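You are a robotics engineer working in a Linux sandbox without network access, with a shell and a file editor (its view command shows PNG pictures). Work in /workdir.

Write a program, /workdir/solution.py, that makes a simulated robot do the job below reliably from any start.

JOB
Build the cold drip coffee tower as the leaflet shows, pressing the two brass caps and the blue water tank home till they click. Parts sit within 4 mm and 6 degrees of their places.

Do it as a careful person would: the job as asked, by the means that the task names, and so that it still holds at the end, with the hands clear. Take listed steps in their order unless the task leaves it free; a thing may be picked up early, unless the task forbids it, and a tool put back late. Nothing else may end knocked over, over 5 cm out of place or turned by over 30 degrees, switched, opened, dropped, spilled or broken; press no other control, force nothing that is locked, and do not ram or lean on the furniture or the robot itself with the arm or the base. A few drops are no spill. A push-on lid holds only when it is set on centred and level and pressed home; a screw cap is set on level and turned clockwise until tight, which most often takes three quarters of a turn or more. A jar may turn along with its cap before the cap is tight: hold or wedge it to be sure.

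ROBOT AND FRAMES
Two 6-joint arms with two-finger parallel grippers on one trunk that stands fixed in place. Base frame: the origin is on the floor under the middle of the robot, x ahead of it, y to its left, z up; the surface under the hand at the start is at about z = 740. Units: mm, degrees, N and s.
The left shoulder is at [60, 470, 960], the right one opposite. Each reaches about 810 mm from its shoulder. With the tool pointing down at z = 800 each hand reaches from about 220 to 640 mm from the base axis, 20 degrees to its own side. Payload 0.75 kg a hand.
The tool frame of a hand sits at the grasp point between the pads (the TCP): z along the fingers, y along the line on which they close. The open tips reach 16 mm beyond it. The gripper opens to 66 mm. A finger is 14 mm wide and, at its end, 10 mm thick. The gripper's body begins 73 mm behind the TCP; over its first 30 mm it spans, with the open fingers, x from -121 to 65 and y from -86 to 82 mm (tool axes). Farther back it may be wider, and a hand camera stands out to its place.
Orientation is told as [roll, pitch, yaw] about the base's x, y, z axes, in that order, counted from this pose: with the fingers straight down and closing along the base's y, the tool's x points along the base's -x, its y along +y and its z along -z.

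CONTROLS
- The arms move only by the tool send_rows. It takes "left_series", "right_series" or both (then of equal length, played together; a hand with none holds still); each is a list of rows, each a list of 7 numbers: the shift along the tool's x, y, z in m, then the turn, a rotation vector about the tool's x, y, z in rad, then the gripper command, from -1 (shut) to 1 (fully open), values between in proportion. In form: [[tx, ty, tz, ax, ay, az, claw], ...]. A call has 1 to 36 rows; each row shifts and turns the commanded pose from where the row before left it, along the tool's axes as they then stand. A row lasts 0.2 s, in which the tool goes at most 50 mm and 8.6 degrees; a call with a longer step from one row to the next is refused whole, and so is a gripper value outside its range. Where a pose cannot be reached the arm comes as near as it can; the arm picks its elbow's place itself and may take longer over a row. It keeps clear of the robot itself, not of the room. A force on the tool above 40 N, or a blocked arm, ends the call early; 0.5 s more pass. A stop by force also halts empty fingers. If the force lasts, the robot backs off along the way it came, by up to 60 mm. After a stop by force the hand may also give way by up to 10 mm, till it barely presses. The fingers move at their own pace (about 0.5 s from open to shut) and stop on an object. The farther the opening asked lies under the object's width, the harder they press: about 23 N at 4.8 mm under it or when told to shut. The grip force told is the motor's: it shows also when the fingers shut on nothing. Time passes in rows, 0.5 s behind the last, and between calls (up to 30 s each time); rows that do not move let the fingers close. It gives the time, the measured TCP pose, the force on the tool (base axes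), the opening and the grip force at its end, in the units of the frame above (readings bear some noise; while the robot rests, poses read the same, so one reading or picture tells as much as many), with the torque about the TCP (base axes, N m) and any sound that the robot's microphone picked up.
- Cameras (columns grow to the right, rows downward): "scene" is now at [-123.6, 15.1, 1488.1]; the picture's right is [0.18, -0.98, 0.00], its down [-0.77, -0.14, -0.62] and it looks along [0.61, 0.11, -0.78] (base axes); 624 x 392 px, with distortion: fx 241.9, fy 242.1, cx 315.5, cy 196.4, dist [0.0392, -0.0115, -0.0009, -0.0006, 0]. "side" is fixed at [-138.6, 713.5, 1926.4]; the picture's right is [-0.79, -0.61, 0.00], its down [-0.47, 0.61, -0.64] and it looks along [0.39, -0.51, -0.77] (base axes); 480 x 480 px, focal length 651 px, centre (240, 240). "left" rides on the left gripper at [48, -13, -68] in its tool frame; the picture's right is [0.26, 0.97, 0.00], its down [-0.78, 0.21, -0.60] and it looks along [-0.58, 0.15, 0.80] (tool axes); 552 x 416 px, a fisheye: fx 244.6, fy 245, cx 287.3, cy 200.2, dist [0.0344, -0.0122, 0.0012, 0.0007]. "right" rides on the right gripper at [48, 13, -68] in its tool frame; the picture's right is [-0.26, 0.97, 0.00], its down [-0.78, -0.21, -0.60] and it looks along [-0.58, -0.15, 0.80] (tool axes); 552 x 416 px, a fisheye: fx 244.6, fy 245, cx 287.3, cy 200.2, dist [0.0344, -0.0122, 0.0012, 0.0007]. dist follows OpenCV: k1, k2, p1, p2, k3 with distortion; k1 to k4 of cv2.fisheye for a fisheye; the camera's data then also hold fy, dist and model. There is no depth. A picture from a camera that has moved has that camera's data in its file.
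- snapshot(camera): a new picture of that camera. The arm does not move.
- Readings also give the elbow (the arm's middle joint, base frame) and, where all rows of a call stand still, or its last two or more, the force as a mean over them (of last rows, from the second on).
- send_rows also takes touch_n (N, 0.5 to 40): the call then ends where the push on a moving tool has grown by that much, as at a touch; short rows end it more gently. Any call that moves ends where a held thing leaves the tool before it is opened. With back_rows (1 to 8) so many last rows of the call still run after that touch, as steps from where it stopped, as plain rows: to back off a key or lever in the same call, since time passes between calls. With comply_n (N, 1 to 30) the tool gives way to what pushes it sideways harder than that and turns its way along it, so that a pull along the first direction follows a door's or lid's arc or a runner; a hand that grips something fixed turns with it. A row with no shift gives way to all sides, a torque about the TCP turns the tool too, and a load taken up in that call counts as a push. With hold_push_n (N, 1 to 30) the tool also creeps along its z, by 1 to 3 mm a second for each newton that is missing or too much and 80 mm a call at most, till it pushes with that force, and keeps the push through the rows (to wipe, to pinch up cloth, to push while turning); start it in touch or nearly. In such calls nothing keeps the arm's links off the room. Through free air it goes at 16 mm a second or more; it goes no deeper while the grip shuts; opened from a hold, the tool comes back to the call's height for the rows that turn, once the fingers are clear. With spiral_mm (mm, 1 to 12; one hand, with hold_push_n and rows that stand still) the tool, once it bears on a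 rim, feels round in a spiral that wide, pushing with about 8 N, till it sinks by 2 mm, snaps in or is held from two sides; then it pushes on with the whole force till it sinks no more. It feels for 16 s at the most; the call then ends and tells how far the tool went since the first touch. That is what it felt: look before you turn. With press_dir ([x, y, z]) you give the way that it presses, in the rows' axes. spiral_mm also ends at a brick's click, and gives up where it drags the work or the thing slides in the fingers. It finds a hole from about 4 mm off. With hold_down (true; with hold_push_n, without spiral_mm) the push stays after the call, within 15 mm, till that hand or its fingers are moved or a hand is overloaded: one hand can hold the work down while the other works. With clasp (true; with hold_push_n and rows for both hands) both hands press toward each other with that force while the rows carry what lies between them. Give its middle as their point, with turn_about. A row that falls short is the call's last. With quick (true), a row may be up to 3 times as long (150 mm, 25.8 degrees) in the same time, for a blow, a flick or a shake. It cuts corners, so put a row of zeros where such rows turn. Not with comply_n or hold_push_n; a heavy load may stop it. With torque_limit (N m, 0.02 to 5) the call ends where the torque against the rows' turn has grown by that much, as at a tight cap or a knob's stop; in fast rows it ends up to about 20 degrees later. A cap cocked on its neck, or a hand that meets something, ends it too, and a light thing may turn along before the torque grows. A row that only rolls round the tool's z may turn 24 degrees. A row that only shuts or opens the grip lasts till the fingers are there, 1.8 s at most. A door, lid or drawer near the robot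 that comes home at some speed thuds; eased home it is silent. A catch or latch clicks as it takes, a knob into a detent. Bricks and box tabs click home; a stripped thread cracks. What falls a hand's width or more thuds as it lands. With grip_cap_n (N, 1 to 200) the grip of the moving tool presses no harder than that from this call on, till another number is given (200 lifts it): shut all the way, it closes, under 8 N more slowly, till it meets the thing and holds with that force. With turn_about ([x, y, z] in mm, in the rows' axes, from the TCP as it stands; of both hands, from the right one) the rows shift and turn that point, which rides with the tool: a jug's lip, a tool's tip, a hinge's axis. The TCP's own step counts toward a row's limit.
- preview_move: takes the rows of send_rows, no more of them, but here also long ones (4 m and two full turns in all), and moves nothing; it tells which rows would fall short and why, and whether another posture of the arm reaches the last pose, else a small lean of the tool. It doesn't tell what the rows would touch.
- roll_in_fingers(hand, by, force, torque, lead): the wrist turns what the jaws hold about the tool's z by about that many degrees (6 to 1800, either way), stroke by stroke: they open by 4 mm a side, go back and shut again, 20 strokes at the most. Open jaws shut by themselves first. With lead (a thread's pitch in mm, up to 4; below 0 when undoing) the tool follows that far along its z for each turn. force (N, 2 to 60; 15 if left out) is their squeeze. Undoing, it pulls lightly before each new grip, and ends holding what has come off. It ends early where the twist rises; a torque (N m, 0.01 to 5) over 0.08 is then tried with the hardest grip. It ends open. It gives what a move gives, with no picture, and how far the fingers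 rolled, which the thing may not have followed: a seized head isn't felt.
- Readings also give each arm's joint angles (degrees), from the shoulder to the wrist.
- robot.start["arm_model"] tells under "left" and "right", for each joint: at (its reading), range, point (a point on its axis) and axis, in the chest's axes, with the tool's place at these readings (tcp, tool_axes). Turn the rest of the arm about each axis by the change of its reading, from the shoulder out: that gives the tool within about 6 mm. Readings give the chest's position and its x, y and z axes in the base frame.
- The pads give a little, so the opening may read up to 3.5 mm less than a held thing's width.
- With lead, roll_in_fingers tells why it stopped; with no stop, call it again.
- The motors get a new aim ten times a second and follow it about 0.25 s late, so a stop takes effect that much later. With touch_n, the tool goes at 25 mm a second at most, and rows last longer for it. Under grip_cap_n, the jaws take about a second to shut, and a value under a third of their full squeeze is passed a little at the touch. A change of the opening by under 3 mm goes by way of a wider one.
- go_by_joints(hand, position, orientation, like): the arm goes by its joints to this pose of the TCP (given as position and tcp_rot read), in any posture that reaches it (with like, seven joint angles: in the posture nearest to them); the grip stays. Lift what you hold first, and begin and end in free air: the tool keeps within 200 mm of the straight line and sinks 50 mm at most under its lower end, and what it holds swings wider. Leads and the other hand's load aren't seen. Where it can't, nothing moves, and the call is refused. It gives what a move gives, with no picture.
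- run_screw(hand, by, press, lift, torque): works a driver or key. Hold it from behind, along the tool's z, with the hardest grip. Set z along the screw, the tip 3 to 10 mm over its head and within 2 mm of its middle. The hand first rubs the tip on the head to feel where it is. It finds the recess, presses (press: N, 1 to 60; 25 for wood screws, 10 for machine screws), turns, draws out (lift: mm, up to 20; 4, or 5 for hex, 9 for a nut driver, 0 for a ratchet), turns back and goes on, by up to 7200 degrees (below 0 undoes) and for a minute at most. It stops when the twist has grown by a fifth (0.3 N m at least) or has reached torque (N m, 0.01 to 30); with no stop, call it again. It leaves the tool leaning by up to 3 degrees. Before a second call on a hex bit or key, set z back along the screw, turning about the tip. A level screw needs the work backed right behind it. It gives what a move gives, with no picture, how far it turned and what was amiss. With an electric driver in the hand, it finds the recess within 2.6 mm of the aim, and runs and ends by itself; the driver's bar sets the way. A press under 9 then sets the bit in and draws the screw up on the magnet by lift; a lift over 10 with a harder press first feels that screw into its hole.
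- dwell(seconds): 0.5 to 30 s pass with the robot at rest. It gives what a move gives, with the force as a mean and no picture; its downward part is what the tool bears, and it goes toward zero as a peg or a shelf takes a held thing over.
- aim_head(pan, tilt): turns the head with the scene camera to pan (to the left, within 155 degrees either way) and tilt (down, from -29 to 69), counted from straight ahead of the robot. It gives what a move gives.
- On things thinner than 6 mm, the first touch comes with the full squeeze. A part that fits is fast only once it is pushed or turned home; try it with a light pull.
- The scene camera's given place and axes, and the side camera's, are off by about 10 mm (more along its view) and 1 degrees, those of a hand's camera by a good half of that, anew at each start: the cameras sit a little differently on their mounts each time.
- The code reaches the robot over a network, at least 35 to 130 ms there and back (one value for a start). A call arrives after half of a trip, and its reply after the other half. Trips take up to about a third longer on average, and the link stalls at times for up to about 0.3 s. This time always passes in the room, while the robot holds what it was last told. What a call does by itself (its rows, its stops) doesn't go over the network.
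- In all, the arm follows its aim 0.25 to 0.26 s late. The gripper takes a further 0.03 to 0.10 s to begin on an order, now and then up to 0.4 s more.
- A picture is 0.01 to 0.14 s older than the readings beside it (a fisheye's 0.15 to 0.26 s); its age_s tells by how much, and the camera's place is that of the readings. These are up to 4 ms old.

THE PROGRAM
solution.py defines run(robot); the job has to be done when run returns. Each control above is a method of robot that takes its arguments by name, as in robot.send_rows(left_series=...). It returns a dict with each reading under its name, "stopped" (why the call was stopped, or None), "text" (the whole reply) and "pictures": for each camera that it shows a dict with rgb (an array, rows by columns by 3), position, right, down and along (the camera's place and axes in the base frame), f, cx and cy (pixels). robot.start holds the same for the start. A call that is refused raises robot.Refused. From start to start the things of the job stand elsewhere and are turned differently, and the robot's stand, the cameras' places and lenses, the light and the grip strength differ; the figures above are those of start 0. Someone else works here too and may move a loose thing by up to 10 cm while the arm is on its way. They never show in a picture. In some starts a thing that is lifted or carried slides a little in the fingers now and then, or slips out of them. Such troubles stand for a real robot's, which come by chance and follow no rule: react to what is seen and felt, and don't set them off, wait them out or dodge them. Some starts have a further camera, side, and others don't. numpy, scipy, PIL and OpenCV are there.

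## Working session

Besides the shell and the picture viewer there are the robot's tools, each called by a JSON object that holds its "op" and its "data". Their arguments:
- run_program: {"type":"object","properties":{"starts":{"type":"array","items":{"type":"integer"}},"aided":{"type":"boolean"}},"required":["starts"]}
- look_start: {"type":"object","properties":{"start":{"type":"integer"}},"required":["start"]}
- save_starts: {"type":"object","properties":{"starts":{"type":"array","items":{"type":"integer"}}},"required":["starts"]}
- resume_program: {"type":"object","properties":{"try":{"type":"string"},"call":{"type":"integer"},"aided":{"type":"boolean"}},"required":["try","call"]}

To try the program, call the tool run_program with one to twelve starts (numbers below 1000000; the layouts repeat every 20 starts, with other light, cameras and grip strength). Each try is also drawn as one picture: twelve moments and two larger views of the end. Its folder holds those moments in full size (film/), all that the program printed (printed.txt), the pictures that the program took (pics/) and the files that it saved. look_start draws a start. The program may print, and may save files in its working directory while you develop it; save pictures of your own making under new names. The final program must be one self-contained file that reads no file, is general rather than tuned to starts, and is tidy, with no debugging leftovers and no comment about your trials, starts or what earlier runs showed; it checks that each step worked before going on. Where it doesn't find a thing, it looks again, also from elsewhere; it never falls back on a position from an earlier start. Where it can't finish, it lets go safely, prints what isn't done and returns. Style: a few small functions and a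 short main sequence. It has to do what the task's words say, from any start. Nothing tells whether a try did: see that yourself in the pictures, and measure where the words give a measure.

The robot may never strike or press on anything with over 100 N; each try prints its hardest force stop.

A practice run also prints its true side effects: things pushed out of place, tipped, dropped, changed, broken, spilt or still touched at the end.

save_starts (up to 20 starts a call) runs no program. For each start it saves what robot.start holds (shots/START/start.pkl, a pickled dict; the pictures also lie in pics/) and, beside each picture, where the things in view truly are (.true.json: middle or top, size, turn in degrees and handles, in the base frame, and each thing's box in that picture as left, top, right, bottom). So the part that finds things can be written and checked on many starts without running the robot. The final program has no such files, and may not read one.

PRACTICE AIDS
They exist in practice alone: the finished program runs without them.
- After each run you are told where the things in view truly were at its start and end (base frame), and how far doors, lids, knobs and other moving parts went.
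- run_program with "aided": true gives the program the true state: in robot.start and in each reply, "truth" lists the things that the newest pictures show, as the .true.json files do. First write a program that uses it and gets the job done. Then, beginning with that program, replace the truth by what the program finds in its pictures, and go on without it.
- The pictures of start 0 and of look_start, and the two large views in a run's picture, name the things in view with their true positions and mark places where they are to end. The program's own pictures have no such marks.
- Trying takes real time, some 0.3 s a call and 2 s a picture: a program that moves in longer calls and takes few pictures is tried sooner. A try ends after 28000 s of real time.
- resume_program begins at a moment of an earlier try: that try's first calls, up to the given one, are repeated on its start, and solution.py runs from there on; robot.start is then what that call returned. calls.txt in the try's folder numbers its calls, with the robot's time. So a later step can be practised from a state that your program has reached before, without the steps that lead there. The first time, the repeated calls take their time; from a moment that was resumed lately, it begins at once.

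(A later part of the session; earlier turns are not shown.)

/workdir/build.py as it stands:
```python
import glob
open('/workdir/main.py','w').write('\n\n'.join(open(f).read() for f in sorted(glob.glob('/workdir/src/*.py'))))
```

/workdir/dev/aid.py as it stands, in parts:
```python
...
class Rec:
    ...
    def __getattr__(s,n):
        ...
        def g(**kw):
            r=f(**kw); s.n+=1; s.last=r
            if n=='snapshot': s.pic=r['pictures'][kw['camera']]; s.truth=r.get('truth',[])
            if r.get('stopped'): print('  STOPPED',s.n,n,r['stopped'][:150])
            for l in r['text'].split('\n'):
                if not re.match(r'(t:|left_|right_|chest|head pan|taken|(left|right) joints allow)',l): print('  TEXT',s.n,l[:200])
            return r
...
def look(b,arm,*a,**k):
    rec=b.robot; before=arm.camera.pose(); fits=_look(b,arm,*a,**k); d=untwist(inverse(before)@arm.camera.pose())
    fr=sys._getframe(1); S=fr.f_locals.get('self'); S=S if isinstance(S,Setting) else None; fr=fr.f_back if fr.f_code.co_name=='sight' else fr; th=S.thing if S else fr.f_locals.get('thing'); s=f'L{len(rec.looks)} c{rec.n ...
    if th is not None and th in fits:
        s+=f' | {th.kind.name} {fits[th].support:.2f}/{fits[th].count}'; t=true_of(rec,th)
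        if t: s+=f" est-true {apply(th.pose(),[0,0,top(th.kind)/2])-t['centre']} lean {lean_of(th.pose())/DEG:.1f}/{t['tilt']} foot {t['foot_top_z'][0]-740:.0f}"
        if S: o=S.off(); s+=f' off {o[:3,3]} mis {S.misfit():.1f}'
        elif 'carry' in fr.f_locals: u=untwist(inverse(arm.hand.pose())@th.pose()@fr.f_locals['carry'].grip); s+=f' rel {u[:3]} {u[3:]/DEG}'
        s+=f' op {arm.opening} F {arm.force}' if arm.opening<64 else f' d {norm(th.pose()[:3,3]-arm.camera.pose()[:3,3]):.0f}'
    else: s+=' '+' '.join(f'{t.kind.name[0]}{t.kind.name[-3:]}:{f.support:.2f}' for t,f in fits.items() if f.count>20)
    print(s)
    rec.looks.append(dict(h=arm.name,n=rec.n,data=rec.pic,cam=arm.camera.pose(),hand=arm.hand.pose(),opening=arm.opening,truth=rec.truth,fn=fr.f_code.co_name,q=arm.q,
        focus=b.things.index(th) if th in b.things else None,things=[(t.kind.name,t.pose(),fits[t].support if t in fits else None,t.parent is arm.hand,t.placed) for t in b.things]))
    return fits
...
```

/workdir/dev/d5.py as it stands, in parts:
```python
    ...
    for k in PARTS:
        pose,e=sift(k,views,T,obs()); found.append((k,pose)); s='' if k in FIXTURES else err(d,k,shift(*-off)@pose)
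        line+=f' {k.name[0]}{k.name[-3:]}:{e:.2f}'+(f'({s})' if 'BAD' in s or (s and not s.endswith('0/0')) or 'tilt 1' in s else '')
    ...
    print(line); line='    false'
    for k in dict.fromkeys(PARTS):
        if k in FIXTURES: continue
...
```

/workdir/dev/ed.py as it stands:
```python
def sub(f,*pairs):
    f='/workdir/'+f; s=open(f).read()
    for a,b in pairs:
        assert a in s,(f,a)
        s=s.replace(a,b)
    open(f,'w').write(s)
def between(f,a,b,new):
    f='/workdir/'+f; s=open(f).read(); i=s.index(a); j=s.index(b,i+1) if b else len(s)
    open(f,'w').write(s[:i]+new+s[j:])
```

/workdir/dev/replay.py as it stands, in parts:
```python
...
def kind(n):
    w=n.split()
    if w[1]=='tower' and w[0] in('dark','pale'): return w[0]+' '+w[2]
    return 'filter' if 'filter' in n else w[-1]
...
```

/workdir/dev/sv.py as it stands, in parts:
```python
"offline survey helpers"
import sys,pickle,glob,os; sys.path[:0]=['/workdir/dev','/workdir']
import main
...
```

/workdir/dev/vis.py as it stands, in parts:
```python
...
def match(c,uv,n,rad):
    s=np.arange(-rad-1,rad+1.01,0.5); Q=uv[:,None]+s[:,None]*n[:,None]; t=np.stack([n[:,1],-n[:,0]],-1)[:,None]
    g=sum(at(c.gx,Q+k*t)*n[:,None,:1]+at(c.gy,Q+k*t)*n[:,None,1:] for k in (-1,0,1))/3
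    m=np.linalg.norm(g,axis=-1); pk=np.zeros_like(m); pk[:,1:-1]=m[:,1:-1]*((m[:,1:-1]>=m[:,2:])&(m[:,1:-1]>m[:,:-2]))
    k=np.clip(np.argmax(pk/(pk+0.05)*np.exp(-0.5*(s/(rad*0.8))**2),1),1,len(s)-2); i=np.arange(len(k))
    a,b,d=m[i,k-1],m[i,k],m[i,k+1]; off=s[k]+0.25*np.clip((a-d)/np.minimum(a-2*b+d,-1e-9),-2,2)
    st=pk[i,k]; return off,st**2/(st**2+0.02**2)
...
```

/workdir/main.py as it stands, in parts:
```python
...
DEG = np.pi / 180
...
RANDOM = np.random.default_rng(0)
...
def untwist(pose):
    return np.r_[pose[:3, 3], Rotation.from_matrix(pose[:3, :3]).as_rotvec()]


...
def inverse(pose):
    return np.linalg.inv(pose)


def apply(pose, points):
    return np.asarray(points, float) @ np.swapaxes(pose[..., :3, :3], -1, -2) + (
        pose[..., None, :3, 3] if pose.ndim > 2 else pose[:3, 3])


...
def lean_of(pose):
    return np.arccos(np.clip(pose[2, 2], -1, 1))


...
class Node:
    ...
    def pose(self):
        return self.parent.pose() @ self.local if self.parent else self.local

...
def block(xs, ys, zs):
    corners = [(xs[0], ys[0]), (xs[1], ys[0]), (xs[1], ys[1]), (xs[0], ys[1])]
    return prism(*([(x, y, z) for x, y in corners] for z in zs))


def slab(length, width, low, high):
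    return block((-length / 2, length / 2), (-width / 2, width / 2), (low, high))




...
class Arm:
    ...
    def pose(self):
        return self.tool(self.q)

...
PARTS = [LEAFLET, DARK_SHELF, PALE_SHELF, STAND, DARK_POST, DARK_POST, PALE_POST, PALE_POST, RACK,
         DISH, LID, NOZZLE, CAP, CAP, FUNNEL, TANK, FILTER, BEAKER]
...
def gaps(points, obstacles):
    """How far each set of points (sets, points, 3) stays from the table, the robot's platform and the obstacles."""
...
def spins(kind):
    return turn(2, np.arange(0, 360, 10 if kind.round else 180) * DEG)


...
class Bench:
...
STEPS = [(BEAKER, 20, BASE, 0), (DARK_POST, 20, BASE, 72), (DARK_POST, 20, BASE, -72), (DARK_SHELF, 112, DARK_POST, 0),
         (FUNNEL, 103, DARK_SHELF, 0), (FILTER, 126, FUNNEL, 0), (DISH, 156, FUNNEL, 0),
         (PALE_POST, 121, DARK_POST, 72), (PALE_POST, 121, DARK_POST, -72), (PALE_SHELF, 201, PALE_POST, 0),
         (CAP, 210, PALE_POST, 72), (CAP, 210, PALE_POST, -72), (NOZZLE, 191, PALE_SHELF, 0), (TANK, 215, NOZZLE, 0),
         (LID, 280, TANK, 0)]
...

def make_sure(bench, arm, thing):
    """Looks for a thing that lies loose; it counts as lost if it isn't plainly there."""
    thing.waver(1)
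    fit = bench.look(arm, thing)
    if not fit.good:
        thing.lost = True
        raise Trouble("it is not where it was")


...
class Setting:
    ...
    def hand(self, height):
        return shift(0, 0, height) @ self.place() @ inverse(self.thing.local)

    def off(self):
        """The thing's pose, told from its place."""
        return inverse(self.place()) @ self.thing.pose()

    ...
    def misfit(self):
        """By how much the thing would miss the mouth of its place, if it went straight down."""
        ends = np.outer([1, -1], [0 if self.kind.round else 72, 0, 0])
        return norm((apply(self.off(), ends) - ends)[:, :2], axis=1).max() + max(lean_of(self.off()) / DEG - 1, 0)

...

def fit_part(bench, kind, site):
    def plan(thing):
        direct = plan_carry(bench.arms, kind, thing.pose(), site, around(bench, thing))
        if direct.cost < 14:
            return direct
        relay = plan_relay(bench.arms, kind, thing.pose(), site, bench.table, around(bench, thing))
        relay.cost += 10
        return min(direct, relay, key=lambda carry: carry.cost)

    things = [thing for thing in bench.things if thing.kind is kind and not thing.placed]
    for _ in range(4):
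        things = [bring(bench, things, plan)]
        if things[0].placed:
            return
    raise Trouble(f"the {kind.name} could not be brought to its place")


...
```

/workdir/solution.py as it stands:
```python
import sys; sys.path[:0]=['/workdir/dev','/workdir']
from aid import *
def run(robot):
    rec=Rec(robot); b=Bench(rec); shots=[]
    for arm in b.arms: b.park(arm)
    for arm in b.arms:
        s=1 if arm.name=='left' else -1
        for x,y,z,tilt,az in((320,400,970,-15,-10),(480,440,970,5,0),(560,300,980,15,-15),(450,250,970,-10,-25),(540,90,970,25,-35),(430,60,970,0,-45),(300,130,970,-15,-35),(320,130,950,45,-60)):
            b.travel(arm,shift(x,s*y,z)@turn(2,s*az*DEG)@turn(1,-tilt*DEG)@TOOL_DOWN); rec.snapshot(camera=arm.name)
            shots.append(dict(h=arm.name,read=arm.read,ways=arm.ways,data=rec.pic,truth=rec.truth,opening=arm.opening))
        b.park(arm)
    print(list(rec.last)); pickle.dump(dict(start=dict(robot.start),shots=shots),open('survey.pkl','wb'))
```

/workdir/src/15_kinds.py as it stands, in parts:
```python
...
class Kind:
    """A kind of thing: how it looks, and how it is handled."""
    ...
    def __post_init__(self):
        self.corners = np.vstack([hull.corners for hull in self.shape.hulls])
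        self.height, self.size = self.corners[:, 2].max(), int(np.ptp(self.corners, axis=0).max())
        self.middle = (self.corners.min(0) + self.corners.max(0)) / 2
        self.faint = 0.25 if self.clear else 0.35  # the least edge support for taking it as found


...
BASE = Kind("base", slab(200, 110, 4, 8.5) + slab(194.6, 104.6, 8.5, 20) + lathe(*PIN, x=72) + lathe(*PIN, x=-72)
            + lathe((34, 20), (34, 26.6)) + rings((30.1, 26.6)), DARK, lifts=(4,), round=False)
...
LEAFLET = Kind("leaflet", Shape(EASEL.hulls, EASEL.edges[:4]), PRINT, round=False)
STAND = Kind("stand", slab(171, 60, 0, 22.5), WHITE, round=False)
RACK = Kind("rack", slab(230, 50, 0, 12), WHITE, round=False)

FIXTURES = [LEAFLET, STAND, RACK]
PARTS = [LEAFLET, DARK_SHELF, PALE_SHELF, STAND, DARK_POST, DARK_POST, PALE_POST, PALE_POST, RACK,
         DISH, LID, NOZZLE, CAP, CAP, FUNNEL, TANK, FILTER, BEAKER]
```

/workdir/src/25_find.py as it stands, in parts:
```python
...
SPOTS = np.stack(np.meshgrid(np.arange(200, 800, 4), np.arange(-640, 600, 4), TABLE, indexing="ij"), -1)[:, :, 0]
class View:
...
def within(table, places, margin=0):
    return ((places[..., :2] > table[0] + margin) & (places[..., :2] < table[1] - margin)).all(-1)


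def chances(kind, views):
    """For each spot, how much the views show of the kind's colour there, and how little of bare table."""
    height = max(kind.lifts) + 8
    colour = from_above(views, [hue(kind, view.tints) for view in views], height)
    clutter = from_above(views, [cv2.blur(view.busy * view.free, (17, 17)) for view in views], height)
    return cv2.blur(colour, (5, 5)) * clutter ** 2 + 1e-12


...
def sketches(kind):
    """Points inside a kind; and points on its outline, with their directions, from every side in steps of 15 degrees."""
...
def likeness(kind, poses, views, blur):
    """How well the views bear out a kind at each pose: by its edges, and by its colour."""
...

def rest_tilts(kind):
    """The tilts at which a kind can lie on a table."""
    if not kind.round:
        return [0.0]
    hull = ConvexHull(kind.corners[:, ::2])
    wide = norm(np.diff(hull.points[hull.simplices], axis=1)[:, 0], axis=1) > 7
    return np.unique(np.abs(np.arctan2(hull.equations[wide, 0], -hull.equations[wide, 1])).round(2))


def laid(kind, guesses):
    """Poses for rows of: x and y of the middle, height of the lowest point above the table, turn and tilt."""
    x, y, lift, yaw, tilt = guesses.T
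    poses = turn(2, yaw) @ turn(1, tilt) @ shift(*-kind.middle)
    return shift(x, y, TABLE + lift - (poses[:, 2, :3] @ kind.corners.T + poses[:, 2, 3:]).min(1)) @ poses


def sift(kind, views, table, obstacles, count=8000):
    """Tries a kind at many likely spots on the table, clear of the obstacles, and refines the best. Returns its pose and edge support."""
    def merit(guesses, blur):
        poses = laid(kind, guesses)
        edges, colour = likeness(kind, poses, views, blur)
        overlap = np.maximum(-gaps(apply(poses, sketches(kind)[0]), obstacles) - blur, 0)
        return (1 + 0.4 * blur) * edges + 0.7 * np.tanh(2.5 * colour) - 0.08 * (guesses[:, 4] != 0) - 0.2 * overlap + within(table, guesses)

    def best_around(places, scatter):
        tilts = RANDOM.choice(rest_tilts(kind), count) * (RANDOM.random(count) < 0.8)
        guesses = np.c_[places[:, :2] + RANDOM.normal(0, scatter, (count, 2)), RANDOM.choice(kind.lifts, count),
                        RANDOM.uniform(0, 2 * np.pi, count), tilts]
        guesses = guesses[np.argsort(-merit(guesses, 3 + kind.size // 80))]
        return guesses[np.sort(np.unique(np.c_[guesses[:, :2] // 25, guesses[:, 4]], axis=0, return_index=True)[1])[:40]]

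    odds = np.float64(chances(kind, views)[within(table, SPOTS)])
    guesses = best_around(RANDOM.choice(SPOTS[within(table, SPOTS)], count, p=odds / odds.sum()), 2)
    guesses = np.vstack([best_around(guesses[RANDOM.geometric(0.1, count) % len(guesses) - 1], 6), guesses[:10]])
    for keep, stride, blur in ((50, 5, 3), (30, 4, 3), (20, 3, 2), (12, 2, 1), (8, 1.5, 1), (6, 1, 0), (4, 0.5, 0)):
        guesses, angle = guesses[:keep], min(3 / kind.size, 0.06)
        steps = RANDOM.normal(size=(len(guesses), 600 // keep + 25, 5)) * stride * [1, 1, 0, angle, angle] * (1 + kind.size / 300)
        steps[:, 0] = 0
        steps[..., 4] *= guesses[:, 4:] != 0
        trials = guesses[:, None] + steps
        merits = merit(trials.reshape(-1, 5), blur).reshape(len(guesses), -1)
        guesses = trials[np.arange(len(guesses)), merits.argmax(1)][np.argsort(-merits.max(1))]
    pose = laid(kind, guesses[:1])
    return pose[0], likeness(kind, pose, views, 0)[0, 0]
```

View /workdir/v/a.png

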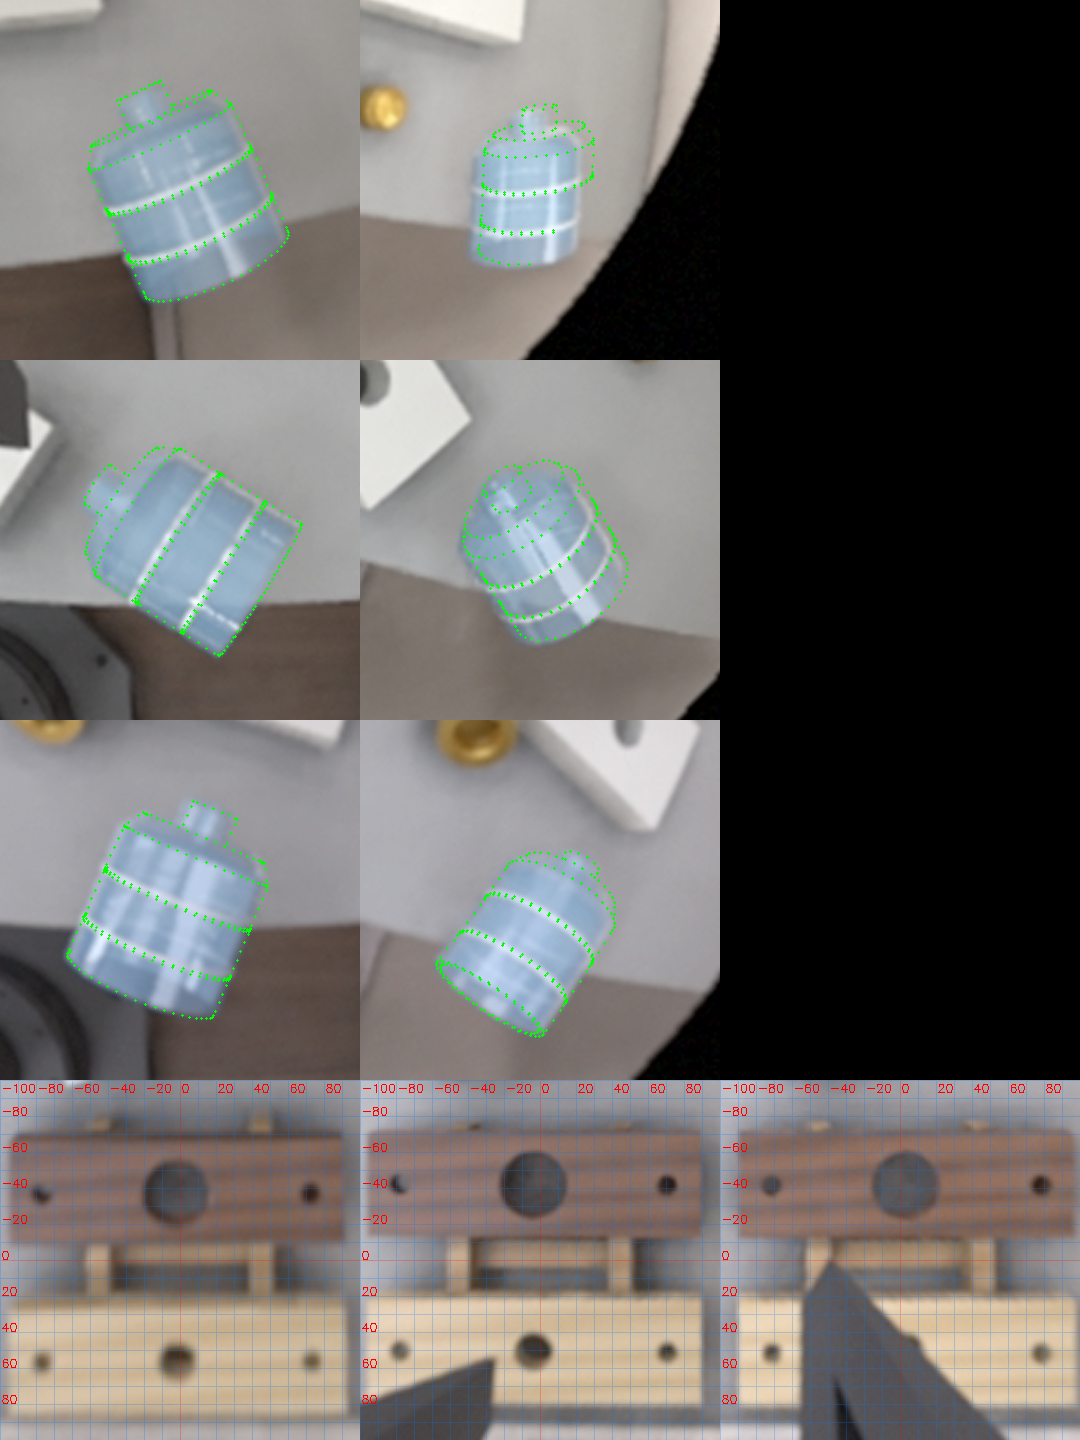

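```bash
cd /workdir && python3 - <<'E'
import sys; sys.path[:0]=['/workdir/dev']
from ed import *
between('src/25_find.py','    def merit','    pose = laid(kind, guesses[:1])','''    def merit(guesses, blur):
        poses = laid(kind, guesses)
        edges, colour = likeness(kind, poses, views, blur)
        overlap = np.maximum(-gaps(apply(poses, sketches(kind)[0]), obstacles) - blur, 0)
        return ((1 + 0.4 * blur) * edges + 0.7 * np.tanh(2.5 * colour) - 0.2 * overlap + within(table, guesses)
                - (0 if blur else 0.05) * (guesses[:, 4] != 0))

    def best_around(places, scatter, blur):
        guesses = np.c_[places[:, :2] + RANDOM.normal(0, scatter, (count, 2)), RANDOM.choice(kind.lifts, count),
                        RANDOM.uniform(0, 2 * np.pi, count), RANDOM.choice(rest_tilts(kind), count) * (RANDOM.random(count) < 0.8)]
        guesses = guesses[np.argsort(-merit(guesses, blur + kind.size // 80))]
        cells = np.c_[guesses[:, :2] // 25, guesses[:, 4], guesses[:, 3] // 0.8 * ((guesses[:, 4] > 0) | (not kind.round))]
        return guesses[np.sort(np.unique(cells, axis=0, return_index=True)[1])]

    odds = np.float64(chances(kind, views)[within(table, SPOTS)])
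    guesses = best_around(RANDOM.choice(SPOTS[within(table, SPOTS)], count, p=odds / odds.sum()), 2, 3)
    places = guesses[np.sort(np.unique(guesses[:, :2] // 25, axis=0, return_index=True)[1])]
    guesses = np.vstack([places[:20], best_around(places[(RANDOM.geometric(0.15, count) - 1) % len(places)], 7, 2)])
    for keep, stride, blur in ((100, 4, 2), (60, 3, 2), (36, 2.5, 1), (24, 2, 1), (16, 1.5, 1), (10, 1, 0), (5, 0.5, 0)):
        guesses, angle = guesses[:keep], min(2 / kind.size, 0.05)
        steps = RANDOM.normal(size=(len(guesses), 600 // keep + 25, 5)) * stride * [1, 1, 0, angle, angle] * (1 + kind.size / 300)
        steps[:, 0] = 0
        steps[..., 4] *= guesses[:, 4:] != 0
        trials = guesses[:, None] + steps
        merits = merit(trials.reshape(-1, 5), blur).reshape(len(guesses), -1)
        guesses = trials[np.arange(len(guesses)), merits.argmax(1)][np.argsort(-merits.max(1))]
''')
sub('src/15_kinds.py',('''
FIXTURES = [LEAFLET, STAND, RACK]''','''RAILS = Kind("rails", block((-52, -38), (-86, 86), (0, 14)) + block((38, 52), (-86, 86), (0, 14)) + slab(76, 14, 0, 9),
             ((0.19, -0.27, -0.3), (0.05, 0.07, 0.25)), round=False)

FIXTURES = [LEAFLET, STAND, RACK, RAILS]'''),('PALE_SHELF, STAND,','PALE_SHELF, RAILS, STAND,'))
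sub('dev/d5.py',("s='' if k in FIXTURES else","s=(f'BAD {(inverse((found[2][1]+found[3][1]@max(spins(BASE),key=lambda s:(found[3][1]@s)[:3,0]@found[2][1][:3,0]))/2)@pose)[:2,[1,3]].ravel()}' if k is RAILS else '') if k in FIXTURES else"))
E
python3 build.py; cd dev; export OMP_NUM_THREADS=1 OPENBLAS_NUM_THREADS=1; (timeout 570 python3 d5.py 104 100 > ../v/d1a.txt 2>&1 &  timeout 570 python3 d5.py 118 106 > ../v/d1b.txt 2>&1; wait); cat ../v/d1a.txt ../v/d1b.txt
```

```text
104 [ 256. -620.] [804. 516.] llet:0.59 delf:0.74 pelf:0.75 rils:0.40(BAD [-0.02 -0.76 -1.   -1.39]) sand:0.82 dost:0.63 dost:0.66 post:0.56 post:0.53 rack:0.63 dish:0.81(err [-0. -1.  3.] tilt 7/0) llid:0.57 nzle:0.71 ccap:0.70 ccap:0.58(err [ 1. -0.  0.] tilt 176/0) fnel:0.55 tank:0.38(err [-12.   1.   9.] tilt 22/90 BAD) fter:0.47 bker:0.34
    false delf:0.10 pelf:0.35(c0.24 [ 586. -374.  744.] t0 pale shelf 14) dost:0.20 post:0.47(c0.31 [ 563. -373.  769.] t123 pale shelf 26) dish:0.24 llid:0.18 nzle:0.42(c0.01 [599. 247. 762.] t110 rack 33) ccap:0.38(c0.02 [610. -52. 750.] t180 dish 24) fnel:0.23 tank:0.09 fter:0.27 bker:0.30(c0.51 [ 294. -331.  770.] t87 nozzle 32)
100 [ 264. -624.] [804. 520.] llet:0.66 delf:0.71 pelf:0.72 rils:0.38(BAD [-0.06 -1.07  1.    0.89]) sand:0.77 dost:0.70 dost:0.70 post:0.64 post:0.61 rack:0.74 dish:0.85 llid:0.69 nzle:0.66(err [ 1.  1. -0.] tilt 48/50) ccap:0.74(err [ 1. -0.  0.] tilt 178/0) ccap:0.74 fnel:0.56 tank:0.43(err [ 2. -0.  1.] tilt 89/90) fter:0.48 bker:0.47(err [ 1. -0.  2.] tilt 175/0)
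    false delf:0.15 pelf:0.53(c0.01 [636. 145. 758.] t0 rack 19) dost:0.18 post:0.40(c0.14 [ 546. -343.  764.] t115 rails 20) dish:0.16 llid:0.20 nzle:0.39(c0.02 [627. 120. 764.] t119 rack 42) ccap:0.26 fnel:0.16 tank:0.09 fter:0.29 bker:0.31(c0.67 [ 296. -304.  781.] t164 tank 60)
118 [ 260. -624.] [804. 516.] llet:0.69 delf:0.77 pelf:0.79 rils:0.44(BAD [0.01 0.54 1.   1.79]) sand:0.82 dost:0.72 dost:0.68 post:0.66 post:0.64 rack:0.73 dish:0.70 llid:0.74 nzle:0.70 ccap:0.52 ccap:0.42 fnel:0.65 tank:0.55(err [-3.  2.  1.] tilt 38/39) fter:0.43 bker:0.32
    false delf:0.10 pelf:0.37(c0.14 [ 569. -387.  758.] t0 pale shelf 13) dost:0.30 post:0.49(c0.13 [ 525. -396.  765.] t116 rails 22) dish:0.30(c0.23 [275. 223. 768.] t86 filter 110) llid:0.29 nzle:0.48(c0.01 [621. 128. 763.] t113 rack 32) ccap:0.26 fnel:0.28 tank:0.08 fter:0.35(c0.65 [588.  98. 755.] t114 lid 36) bker:0.35(c0.47 [641. 296. 783.] t158 dish 40)
106 [ 260. -612.] [804. 512.] llet:0.62 delf:0.74 pelf:0.75 rils:0.40(BAD [-0.1  -1.28  0.99 -0.56]) sand:0.74 dost:0.63 dost:0.61 post:0.72 post:0.69 rack:0.72 dish:0.62 llid:0.53 nzle:0.80 ccap:0.73(err [2. 1. 1.] tilt 161/0) ccap:0.72 fnel:0.69 tank:0.46(err [1. 0. 1.] tilt 89/90) fter:0.47 bker:0.39
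    false delf:0.46(c0.02 [393. -82. 744.] t0 base 72) pelf:0.33(c0.17 [ 511. -354.  744.] t0 rails 23) dost:0.21 post:0.44(c0.16 [ 520. -377.  776.] t116 rails 33) dish:0.24 llid:0.40(c0.08 [ 537. -375.  769.] t70 rails 25) nzle:0.31(c0.11 [ 394. -423.  763.] t155 cap 13) ccap:0.52(c0.13 [ 398. -423.  751.] t173 cap 3) fnel:0.23 tank:0.10 fter:0.25 bker:0.28
```

```bash
cd /workdir && python3 - <<'E'
import sys; sys.path[:0]=['/workdir/dev']
from ed import *
between('src/25_find.py','def sift',None,'''def sift(kind, tilts, views, table, obstacles, count):
    """Tries a kind at many likely spots on the table, clear of the obstacles, and refines the best."""
    def merit(guesses, blur):
        poses = laid(kind, guesses)
        edges, colour = likeness(kind, poses, views, blur)
        overlap = np.maximum(-gaps(apply(poses, sketches(kind)[0]), obstacles) - blur, 0)
        return (1 + 0.4 * blur) * edges + 0.7 * np.tanh(2.5 * colour) - 0.2 * overlap + within(table, guesses)

    def best_around(places, scatter, blur):
        guesses = np.c_[places[:, :2] + RANDOM.normal(0, scatter, (count, 2)), RANDOM.choice(kind.lifts, count),
                        RANDOM.uniform(0, 2 * np.pi, count), RANDOM.choice(tilts, count)]
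        guesses = guesses[np.argsort(-merit(guesses, blur + kind.size // 80))]
        cells = np.c_[guesses[:, :2] // 25, guesses[:, 4], guesses[:, 3] // 0.8 * (any(tilts) or not kind.round)]
        return guesses[np.sort(np.unique(cells, axis=0, return_index=True)[1])]

    odds = np.float64(chances(kind, views)[within(table, SPOTS)])
    guesses = best_around(RANDOM.choice(SPOTS[within(table, SPOTS)], count, p=odds / odds.sum()), 2, 3)
    places = guesses[np.sort(np.unique(guesses[:, :2] // 25, axis=0, return_index=True)[1])]
    guesses = np.vstack([places[:15], best_around(places[(RANDOM.geometric(0.15, count) - 1) % len(places)], 7, 2)])
    for share, stride, blur in ((100, 4, 2), (60, 3, 2), (36, 2.5, 1), (24, 2, 1), (16, 1.5, 1), (10, 1, 0), (5, 0.5, 0)):
        guesses, angle = guesses[:share * count // 8000], min(2 / kind.size, 0.05)
        steps = RANDOM.normal(size=(len(guesses), 600 // share + 25, 5)) * [1, 1, 0, angle, angle * any(tilts)]
        steps[:, 0] = 0
        trials = guesses[:, None] + steps * stride * (1 + kind.size / 300)
        merits = merit(trials.reshape(-1, 5), blur).reshape(len(guesses), -1)
        guesses = trials[np.arange(len(guesses)), merits.argmax(1)][np.argsort(-merits.max(1))]
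    return laid(kind, guesses[:1])[0]


def find(kind, views, table, obstacles):
    """The likeliest pose of a kind, and how well the views bear it out. It takes more to believe that it has toppled."""
    poses = [sift(kind, [0.0], views, table, obstacles, 3000 if kind.round else 8000)]
    if kind.round:
        poses.append(sift(kind, rest_tilts(kind), views, table, obstacles, 8000))
    edges, colour = likeness(kind, np.array(poses), views, 0)
    scores = edges * np.tanh(4 * colour) * [np.interp(lean_of(pose) / DEG, [0, 10, 30, 110, 140], [1, 0.5, 0.93, 0.93, 0.8]) for pose in poses]
    return poses[scores.argmax()], scores.max()
''')
between('src/25_find.py','def rest_tilts','def laid','''def rest_tilts(kind):
    """The tilts at which a round kind can lie once it has toppled."""
    hull = ConvexHull(kind.corners[:, ::2])
    wide = norm(np.diff(hull.points[hull.simplices], axis=1)[:, 0], axis=1) > 7
    tilts = np.unique(np.abs(np.arctan2(hull.equations[wide, 0], -hull.equations[wide, 1])).round(2))
    return tilts[tilts > 0]


''')
sub('src/40_bench.py',('sift(','find('))
sub('src/15_kinds.py',('0.25 if self.clear else 0.35','0.22 if self.clear else 0.32'))
sub('dev/d5.py',('sift(','find('))
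E
python3 build.py; df -h /workdir | tail -1; du -sh runs; ls runs/018_start13 runs/018_start13/pics | head -20; head -5 runs/018_start13/calls.txt; du -sh runs/018_start13/*; cd dev; export OMP_NUM_THREADS=1 OPENBLAS_NUM_THREADS=1; sed -i 's/^    for k in dict.fromkeys(PARTS):/    for k in []:/' d5.py; (timeout 570 python3 d5.py 104 100 109 > ../v/d1a.txt 2>&1 &  timeout 570 python3 d5.py 118 106 114 > ../v/d1b.txt 2>&1; wait); cat ../v/d1a.txt ../v/d1b.txt | grep -v false
```

```text
/dev/vda        252G  3.6G   78G   5% /
2.0G	runs
runs/018_start13:
calls.txt
film
film.png
log.pkl
pics
printed.txt
solution.py

runs/018_start13/pics:
000_left.json
000_left.png
000_right.json
000_right.png
000_scene.json
000_scene.png
000_side.json
000_side.png
005_left.json
005_left.png
1 1.0 s go_by_joints
2 1.9 s go_by_joints
3 8.5 s send_rows
4 8.5 s snapshot
5 11.6 s send_rows
16K	runs/018_start13/calls.txt
2.5M	runs/018_start13/film
1.4M	runs/018_start13/film.png
222M	runs/018_start13/log.pkl
93M	runs/018_start13/pics
60K	runs/018_start13/printed.txt
4.0K	runs/018_start13/solution.py
104 [ 256. -620.] [804. 516.] llet:0.59 delf:0.72 pelf:0.74 rils:0.42(BAD [-0.16 -0.71 -0.99  3.41]) sand:0.82 dost:0.60 dost:0.62 post:0.57 post:0.54 rack:0.60 dish:0.77 llid:0.56 nzle:0.70 ccap:0.68 ccap:0.57 fnel:0.52 tank:0.25(err [-12.  -3.   9.] tilt 22/90 BAD) fter:0.48 bker:0.34
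100 [ 264. -624.] [804. 520.] llet:0.65 delf:0.69 pelf:0.72 rils:0.37(BAD [ 0.02 -1.7  -1.   -0.02]) sand:0.76 dost:0.67 dost:0.68 post:0.62 post:0.60 rack:0.68 dish:0.84 llid:0.68 nzle:0.58(err [ 1.  0. -0.] tilt 47/50) ccap:0.73 ccap:0.68 fnel:0.55 tank:0.35(err [3. 0. 2.] tilt 91/90) fter:0.47 bker:0.43
109 [ 220. -648.] [804. 424.] llet:0.63 delf:0.71 pelf:0.78 rils:0.36(BAD [0.07 1.31 1.   2.07]) sand:0.75 dost:0.74 dost:0.67 post:0.71 post:0.61 rack:0.78 dish:0.75 llid:0.72 nzle:0.76 ccap:0.67 ccap:0.64 fnel:0.67 tank:0.54 fter:0.58 bker:0.41
118 [ 260. -624.] [804. 516.] llet:0.69 delf:0.75 pelf:0.78 rils:0.46(BAD [-0.02  1.09  1.   11.94]) sand:0.81 dost:0.68 dost:0.67 post:0.64 post:0.64 rack:0.66 dish:0.69 llid:0.72 nzle:0.67 ccap:0.48 ccap:0.34 fnel:0.63 tank:0.49(err [-2.  2.  2.] tilt 40/39) fter:0.40 bker:0.33
106 [ 260. -612.] [804. 512.] llet:0.62 delf:0.73 pelf:0.76 rils:0.38(BAD [-0.01 -0.86 -1.    0.06]) sand:0.72 dost:0.55 dost:0.55 post:0.68 post:0.68 rack:0.69 dish:0.62 llid:0.52 nzle:0.78 ccap:0.71 ccap:0.67 fnel:0.68 tank:0.34(err [ 1. -0.  1.] tilt 89/90) fter:0.48 bker:0.39
114 [ 268. -612.] [804. 520.] llet:0.58 delf:0.71 pelf:0.75 rils:0.38(BAD [ 0.08 -1.17 -1.   -0.26]) sand:0.72 dost:0.69 dost:0.64 post:0.66 post:0.64 rack:0.72 dish:0.71 llid:0.63 nzle:0.76 ccap:0.64 ccap:0.61 fnel:0.58 tank:0.57 fter:0.54 bker:0.42
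```

```bash
cd /workdir && rm -f runs/01[4-8]*/log.pkl && cat > dev/h.py <<'E'
"dev harness: runs main.run with logging only (truth, if there, is used for the log alone)"
import sys,pickle,time,re,traceback; sys.path[:0]=['/workdir/dev','/workdir']
import main
from main import *
np.set_printoptions(precision=1,suppress=True,linewidth=220)
KINDS={k.name:k for k in [BASE]+PARTS}
def kname(n):
    w=n.split()
    if w[1]=='tower' and w[0] in('dark','pale'): return w[0]+' '+w[2]
    return 'filter' if 'filter' in n else w[-1]
class G: n=0; truth=[]; looks=[]; known={}; f=None; bench=None; t=0
def log(s,ev=False):
    if G.f is None: G.f=open('detail.txt','w')
    s=re.sub(r'\[ +','[',re.sub(r' +',' ',s)).replace(' ]',']'); G.f.write(('* ' if ev else '')+f'c{G.n} {s}\n'); G.f.flush()
main.print=lambda s:log('PRINT '+s,True)
class Rec:
    def __init__(s,robot): s.robot=robot; s.start=robot.start; s.Refused=robot.Refused
    def __getattr__(s,n):
        f=getattr(s.robot,n)
        def g(**kw):
            r=f(**kw); G.n+=1; G.t=r.get('t')
            if n=='snapshot': G.truth=r.get('truth',[]); watch_truth()
            for l in r['text'].split('\n'):
                if not re.match(r'(t:|left_|right_|chest|head pan|taken|(left|right) joints allow)',l): log('TEXT '+l[:150],'snap' not in l)
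            return r
        return g
def watch_truth():
    held=[t.kind.name for t in (G.bench.things if G.bench else []) if t.parent and not isinstance(t.parent,Thing)]
    for t in G.truth:
        k=kname(t['name']); L=G.known.setdefault(k,[]); c=np.array(t['centre']); d=[norm(c-p) for p in L]
        if len(L)<(2 if 'post' in k or k=='cap' else 1) and min(d,default=99)>8: L.append(c); continue
        i=int(np.argmin(d))
        if d[i]>4 and k not in held and k!=getattr(G,'just',None): log(f'MOVED {k} {L[i]} -> {c} tilt {t["tilt"]}',True)
        if d[i]>4 and len(L)>1 and k in held:
            h=[x for x in G.bench.things if x.kind.name==k and x.parent and not isinstance(x.parent,Thing)]; i=getattr(G,'hi',i) if getattr(G,'hk',None) is h[0] else i; G.hi,G.hk=i,h[0]
        L[i]=c
    G.just=held[0] if held else None
def true_of(th):
    c=apply(th.pose(),[0,0,th.kind.height/2]); T=[t for t in G.truth if kname(t['name'])==th.kind.name]
    return min(T,key=lambda t:norm(t['centre']-c)) if T else None
def vs(th):
    t=true_of(th)
    return f" e{apply(th.pose(),[0,0,th.kind.height/2])-t['centre']} lean {lean_of(th.pose())/DEG:.1f}/{t['tilt']} foot {t['foot_top_z'][0]-740:.0f}" if t else ''
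_look=Bench.look
def look(b,arm,focus=None):
    G.bench=b; before=arm.camera.pose(); p0=focus.pose() if focus else None; G.sup={}; fit=_look(b,arm,focus); d=untwist(inverse(before)@arm.camera.pose())
    fr=sys._getframe(1)
    while fr.f_code.co_name in('sight','make_sure','<listcomp>'): fr=fr.f_back
    S=fr.f_locals.get('self'); S=S if isinstance(S,Setting) else None; s=f'L{len(G.looks)} {fr.f_code.co_name} {arm.name[0]} j{norm(d[:3]):.1f}/{norm(d[3:])/DEG:.1f}'; ev=False
    if focus:
        u=untwist(inverse(p0)@focus.pose()); s+=f' {focus.kind.name} {fit.support:.2f}/{fit.count} d{norm(u[:3]):.1f}/{norm(u[3:5])/DEG:.1f}'+vs(focus); ev=norm(u[:3])>9
        if S: s+=f' off {S.off()[:3,3]} mis {S.misfit():.1f}'
        elif 'carry' in fr.f_locals: u=untwist(inverse(arm.hand.pose())@focus.pose()@fr.f_locals['carry'].grip); s+=f' rel {u[:3]} {u[3:]/DEG}'
        s+=f' op {arm.opening} F{np.round(arm.force)}' if arm.opening<64 else ''
    else: s+=' '+' '.join(f'{t.kind.name[0]}{t.kind.name[-3:]}:{f.support:.2f}' for t,f in G.sup.items() if f.count>20)
    log(s,ev)
    G.looks.append(dict(h=arm.name,n=G.n,cam=arm.camera.pose(),hand=arm.hand.pose(),opening=arm.opening,truth=G.truth,fn=fr.f_code.co_name,q=arm.q,force=arm.force,
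        focus=b.things.index(focus) if focus else None,things=[(t.kind.name,t.pose(),G.sup[t].support if t in G.sup else None,t.parent is arm.hand,t.placed,t.lost) for t in b.things]))
    return fit
Bench.look=look
_measure=Bench.measure
def measure(b,arm,node,*a,**k):
    fit=_measure(b,arm,node,*a,**k)
    if isinstance(node,Thing) and hasattr(G,'sup'): G.sup[node]=fit
    return fit
Bench.measure=measure
def wrapf(owner,name,before=None,after=None):
    f=getattr(owner,name)
    def g(*a,**k):
        if before: before(*a)
        r=f(*a,**k)
        if after: after(r,*a)
        return r
    setattr(owner,name,g)
def tilt_of(P): return np.arccos(-P[2,2])/DEG
wrapf(main,'fit_part',lambda b,k,s:log(f'== {k.name} t{G.t} cpu{time.process_time():.0f}'))
wrapf(main,'take',lambda b,t,c:log(f'take {t.kind.name} {c.arm.name} cost {c.cost:.1f} {"RELAY" if isinstance(c.goal,Spot) else ""} at {t.pose()[:3,3]} lean {lean_of(t.pose())/DEG:.0f} hand tilt {tilt_of(t.pose()@c.grip):.0f}/{tilt_of(c.grip):.0f}'))
wrapf(main,'find',None,lambda r,k,v,*a:log(f'find {k.name} {r[1]:.2f} {apply(r[0],k.middle)} tilt {lean_of(r[0])/DEG:.0f} views {len(v)}'))
wrapf(Bench,'search',lambda b,t:log(f'search {t.kind.name}'),lambda r,b,t:log(f'found {t.kind.name}'+vs(t),True))
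wrapf(main,'leave',lambda b:log('leave '+', '.join(f'{a.name} {a.offset/DEG}' for a in b.arms)))
def run(robot):
    t0=time.time()
    try: main.run(Rec(robot))
    except Exception: log('CRASH '+traceback.format_exc()[-900:],True)
    log(f'END looks {len(G.looks)} t{G.t} wall {time.time()-t0:.0f} cpu {time.process_time():.0f}',True); pickle.dump(G.looks,open('log.pkl','wb'))
E
cat > dev/s_h.py <<'E'
import sys; sys.path[:0]=['/workdir/dev','/workdir']
from h import run
E
cat > dev/ev.sh <<'E'
#!/bin/bash
# ev.sh RUN [max lines per start]: events of each start
for d in /workdir/runs/$1*; do echo "## $(basename $d) relays $(grep -c RELAY $d/detail.txt)"; grep '^\*' $d/detail.txt | cut -c3-170 | awk -v n=${2:-12} '{a[NR]=$0} END{for(i=1;i<=NR;i++) if(i<=n-2||i>NR-2) print a[i]; else if(i==n-1) print "..."}'; done
E
cat > dev/dt.sh <<'E'
#!/bin/bash
# dt.sh RUNDIR FROM TO : detail lines between two call numbers
awk -v a=$2 -v b=$3 '{s=$0; sub(/^\* /,"",s); split(s,w," "); n=substr(w[1],2)+0; if(n>=a&&n<=b) print s}' /workdir/runs/$1/detail.txt | cut -c1-${4:-170}
E
chmod +x dev/*.sh; cp dev/s_h.py solution.py; python3 build.py; python3 -c "import solution"
```

```text
(no output)
```

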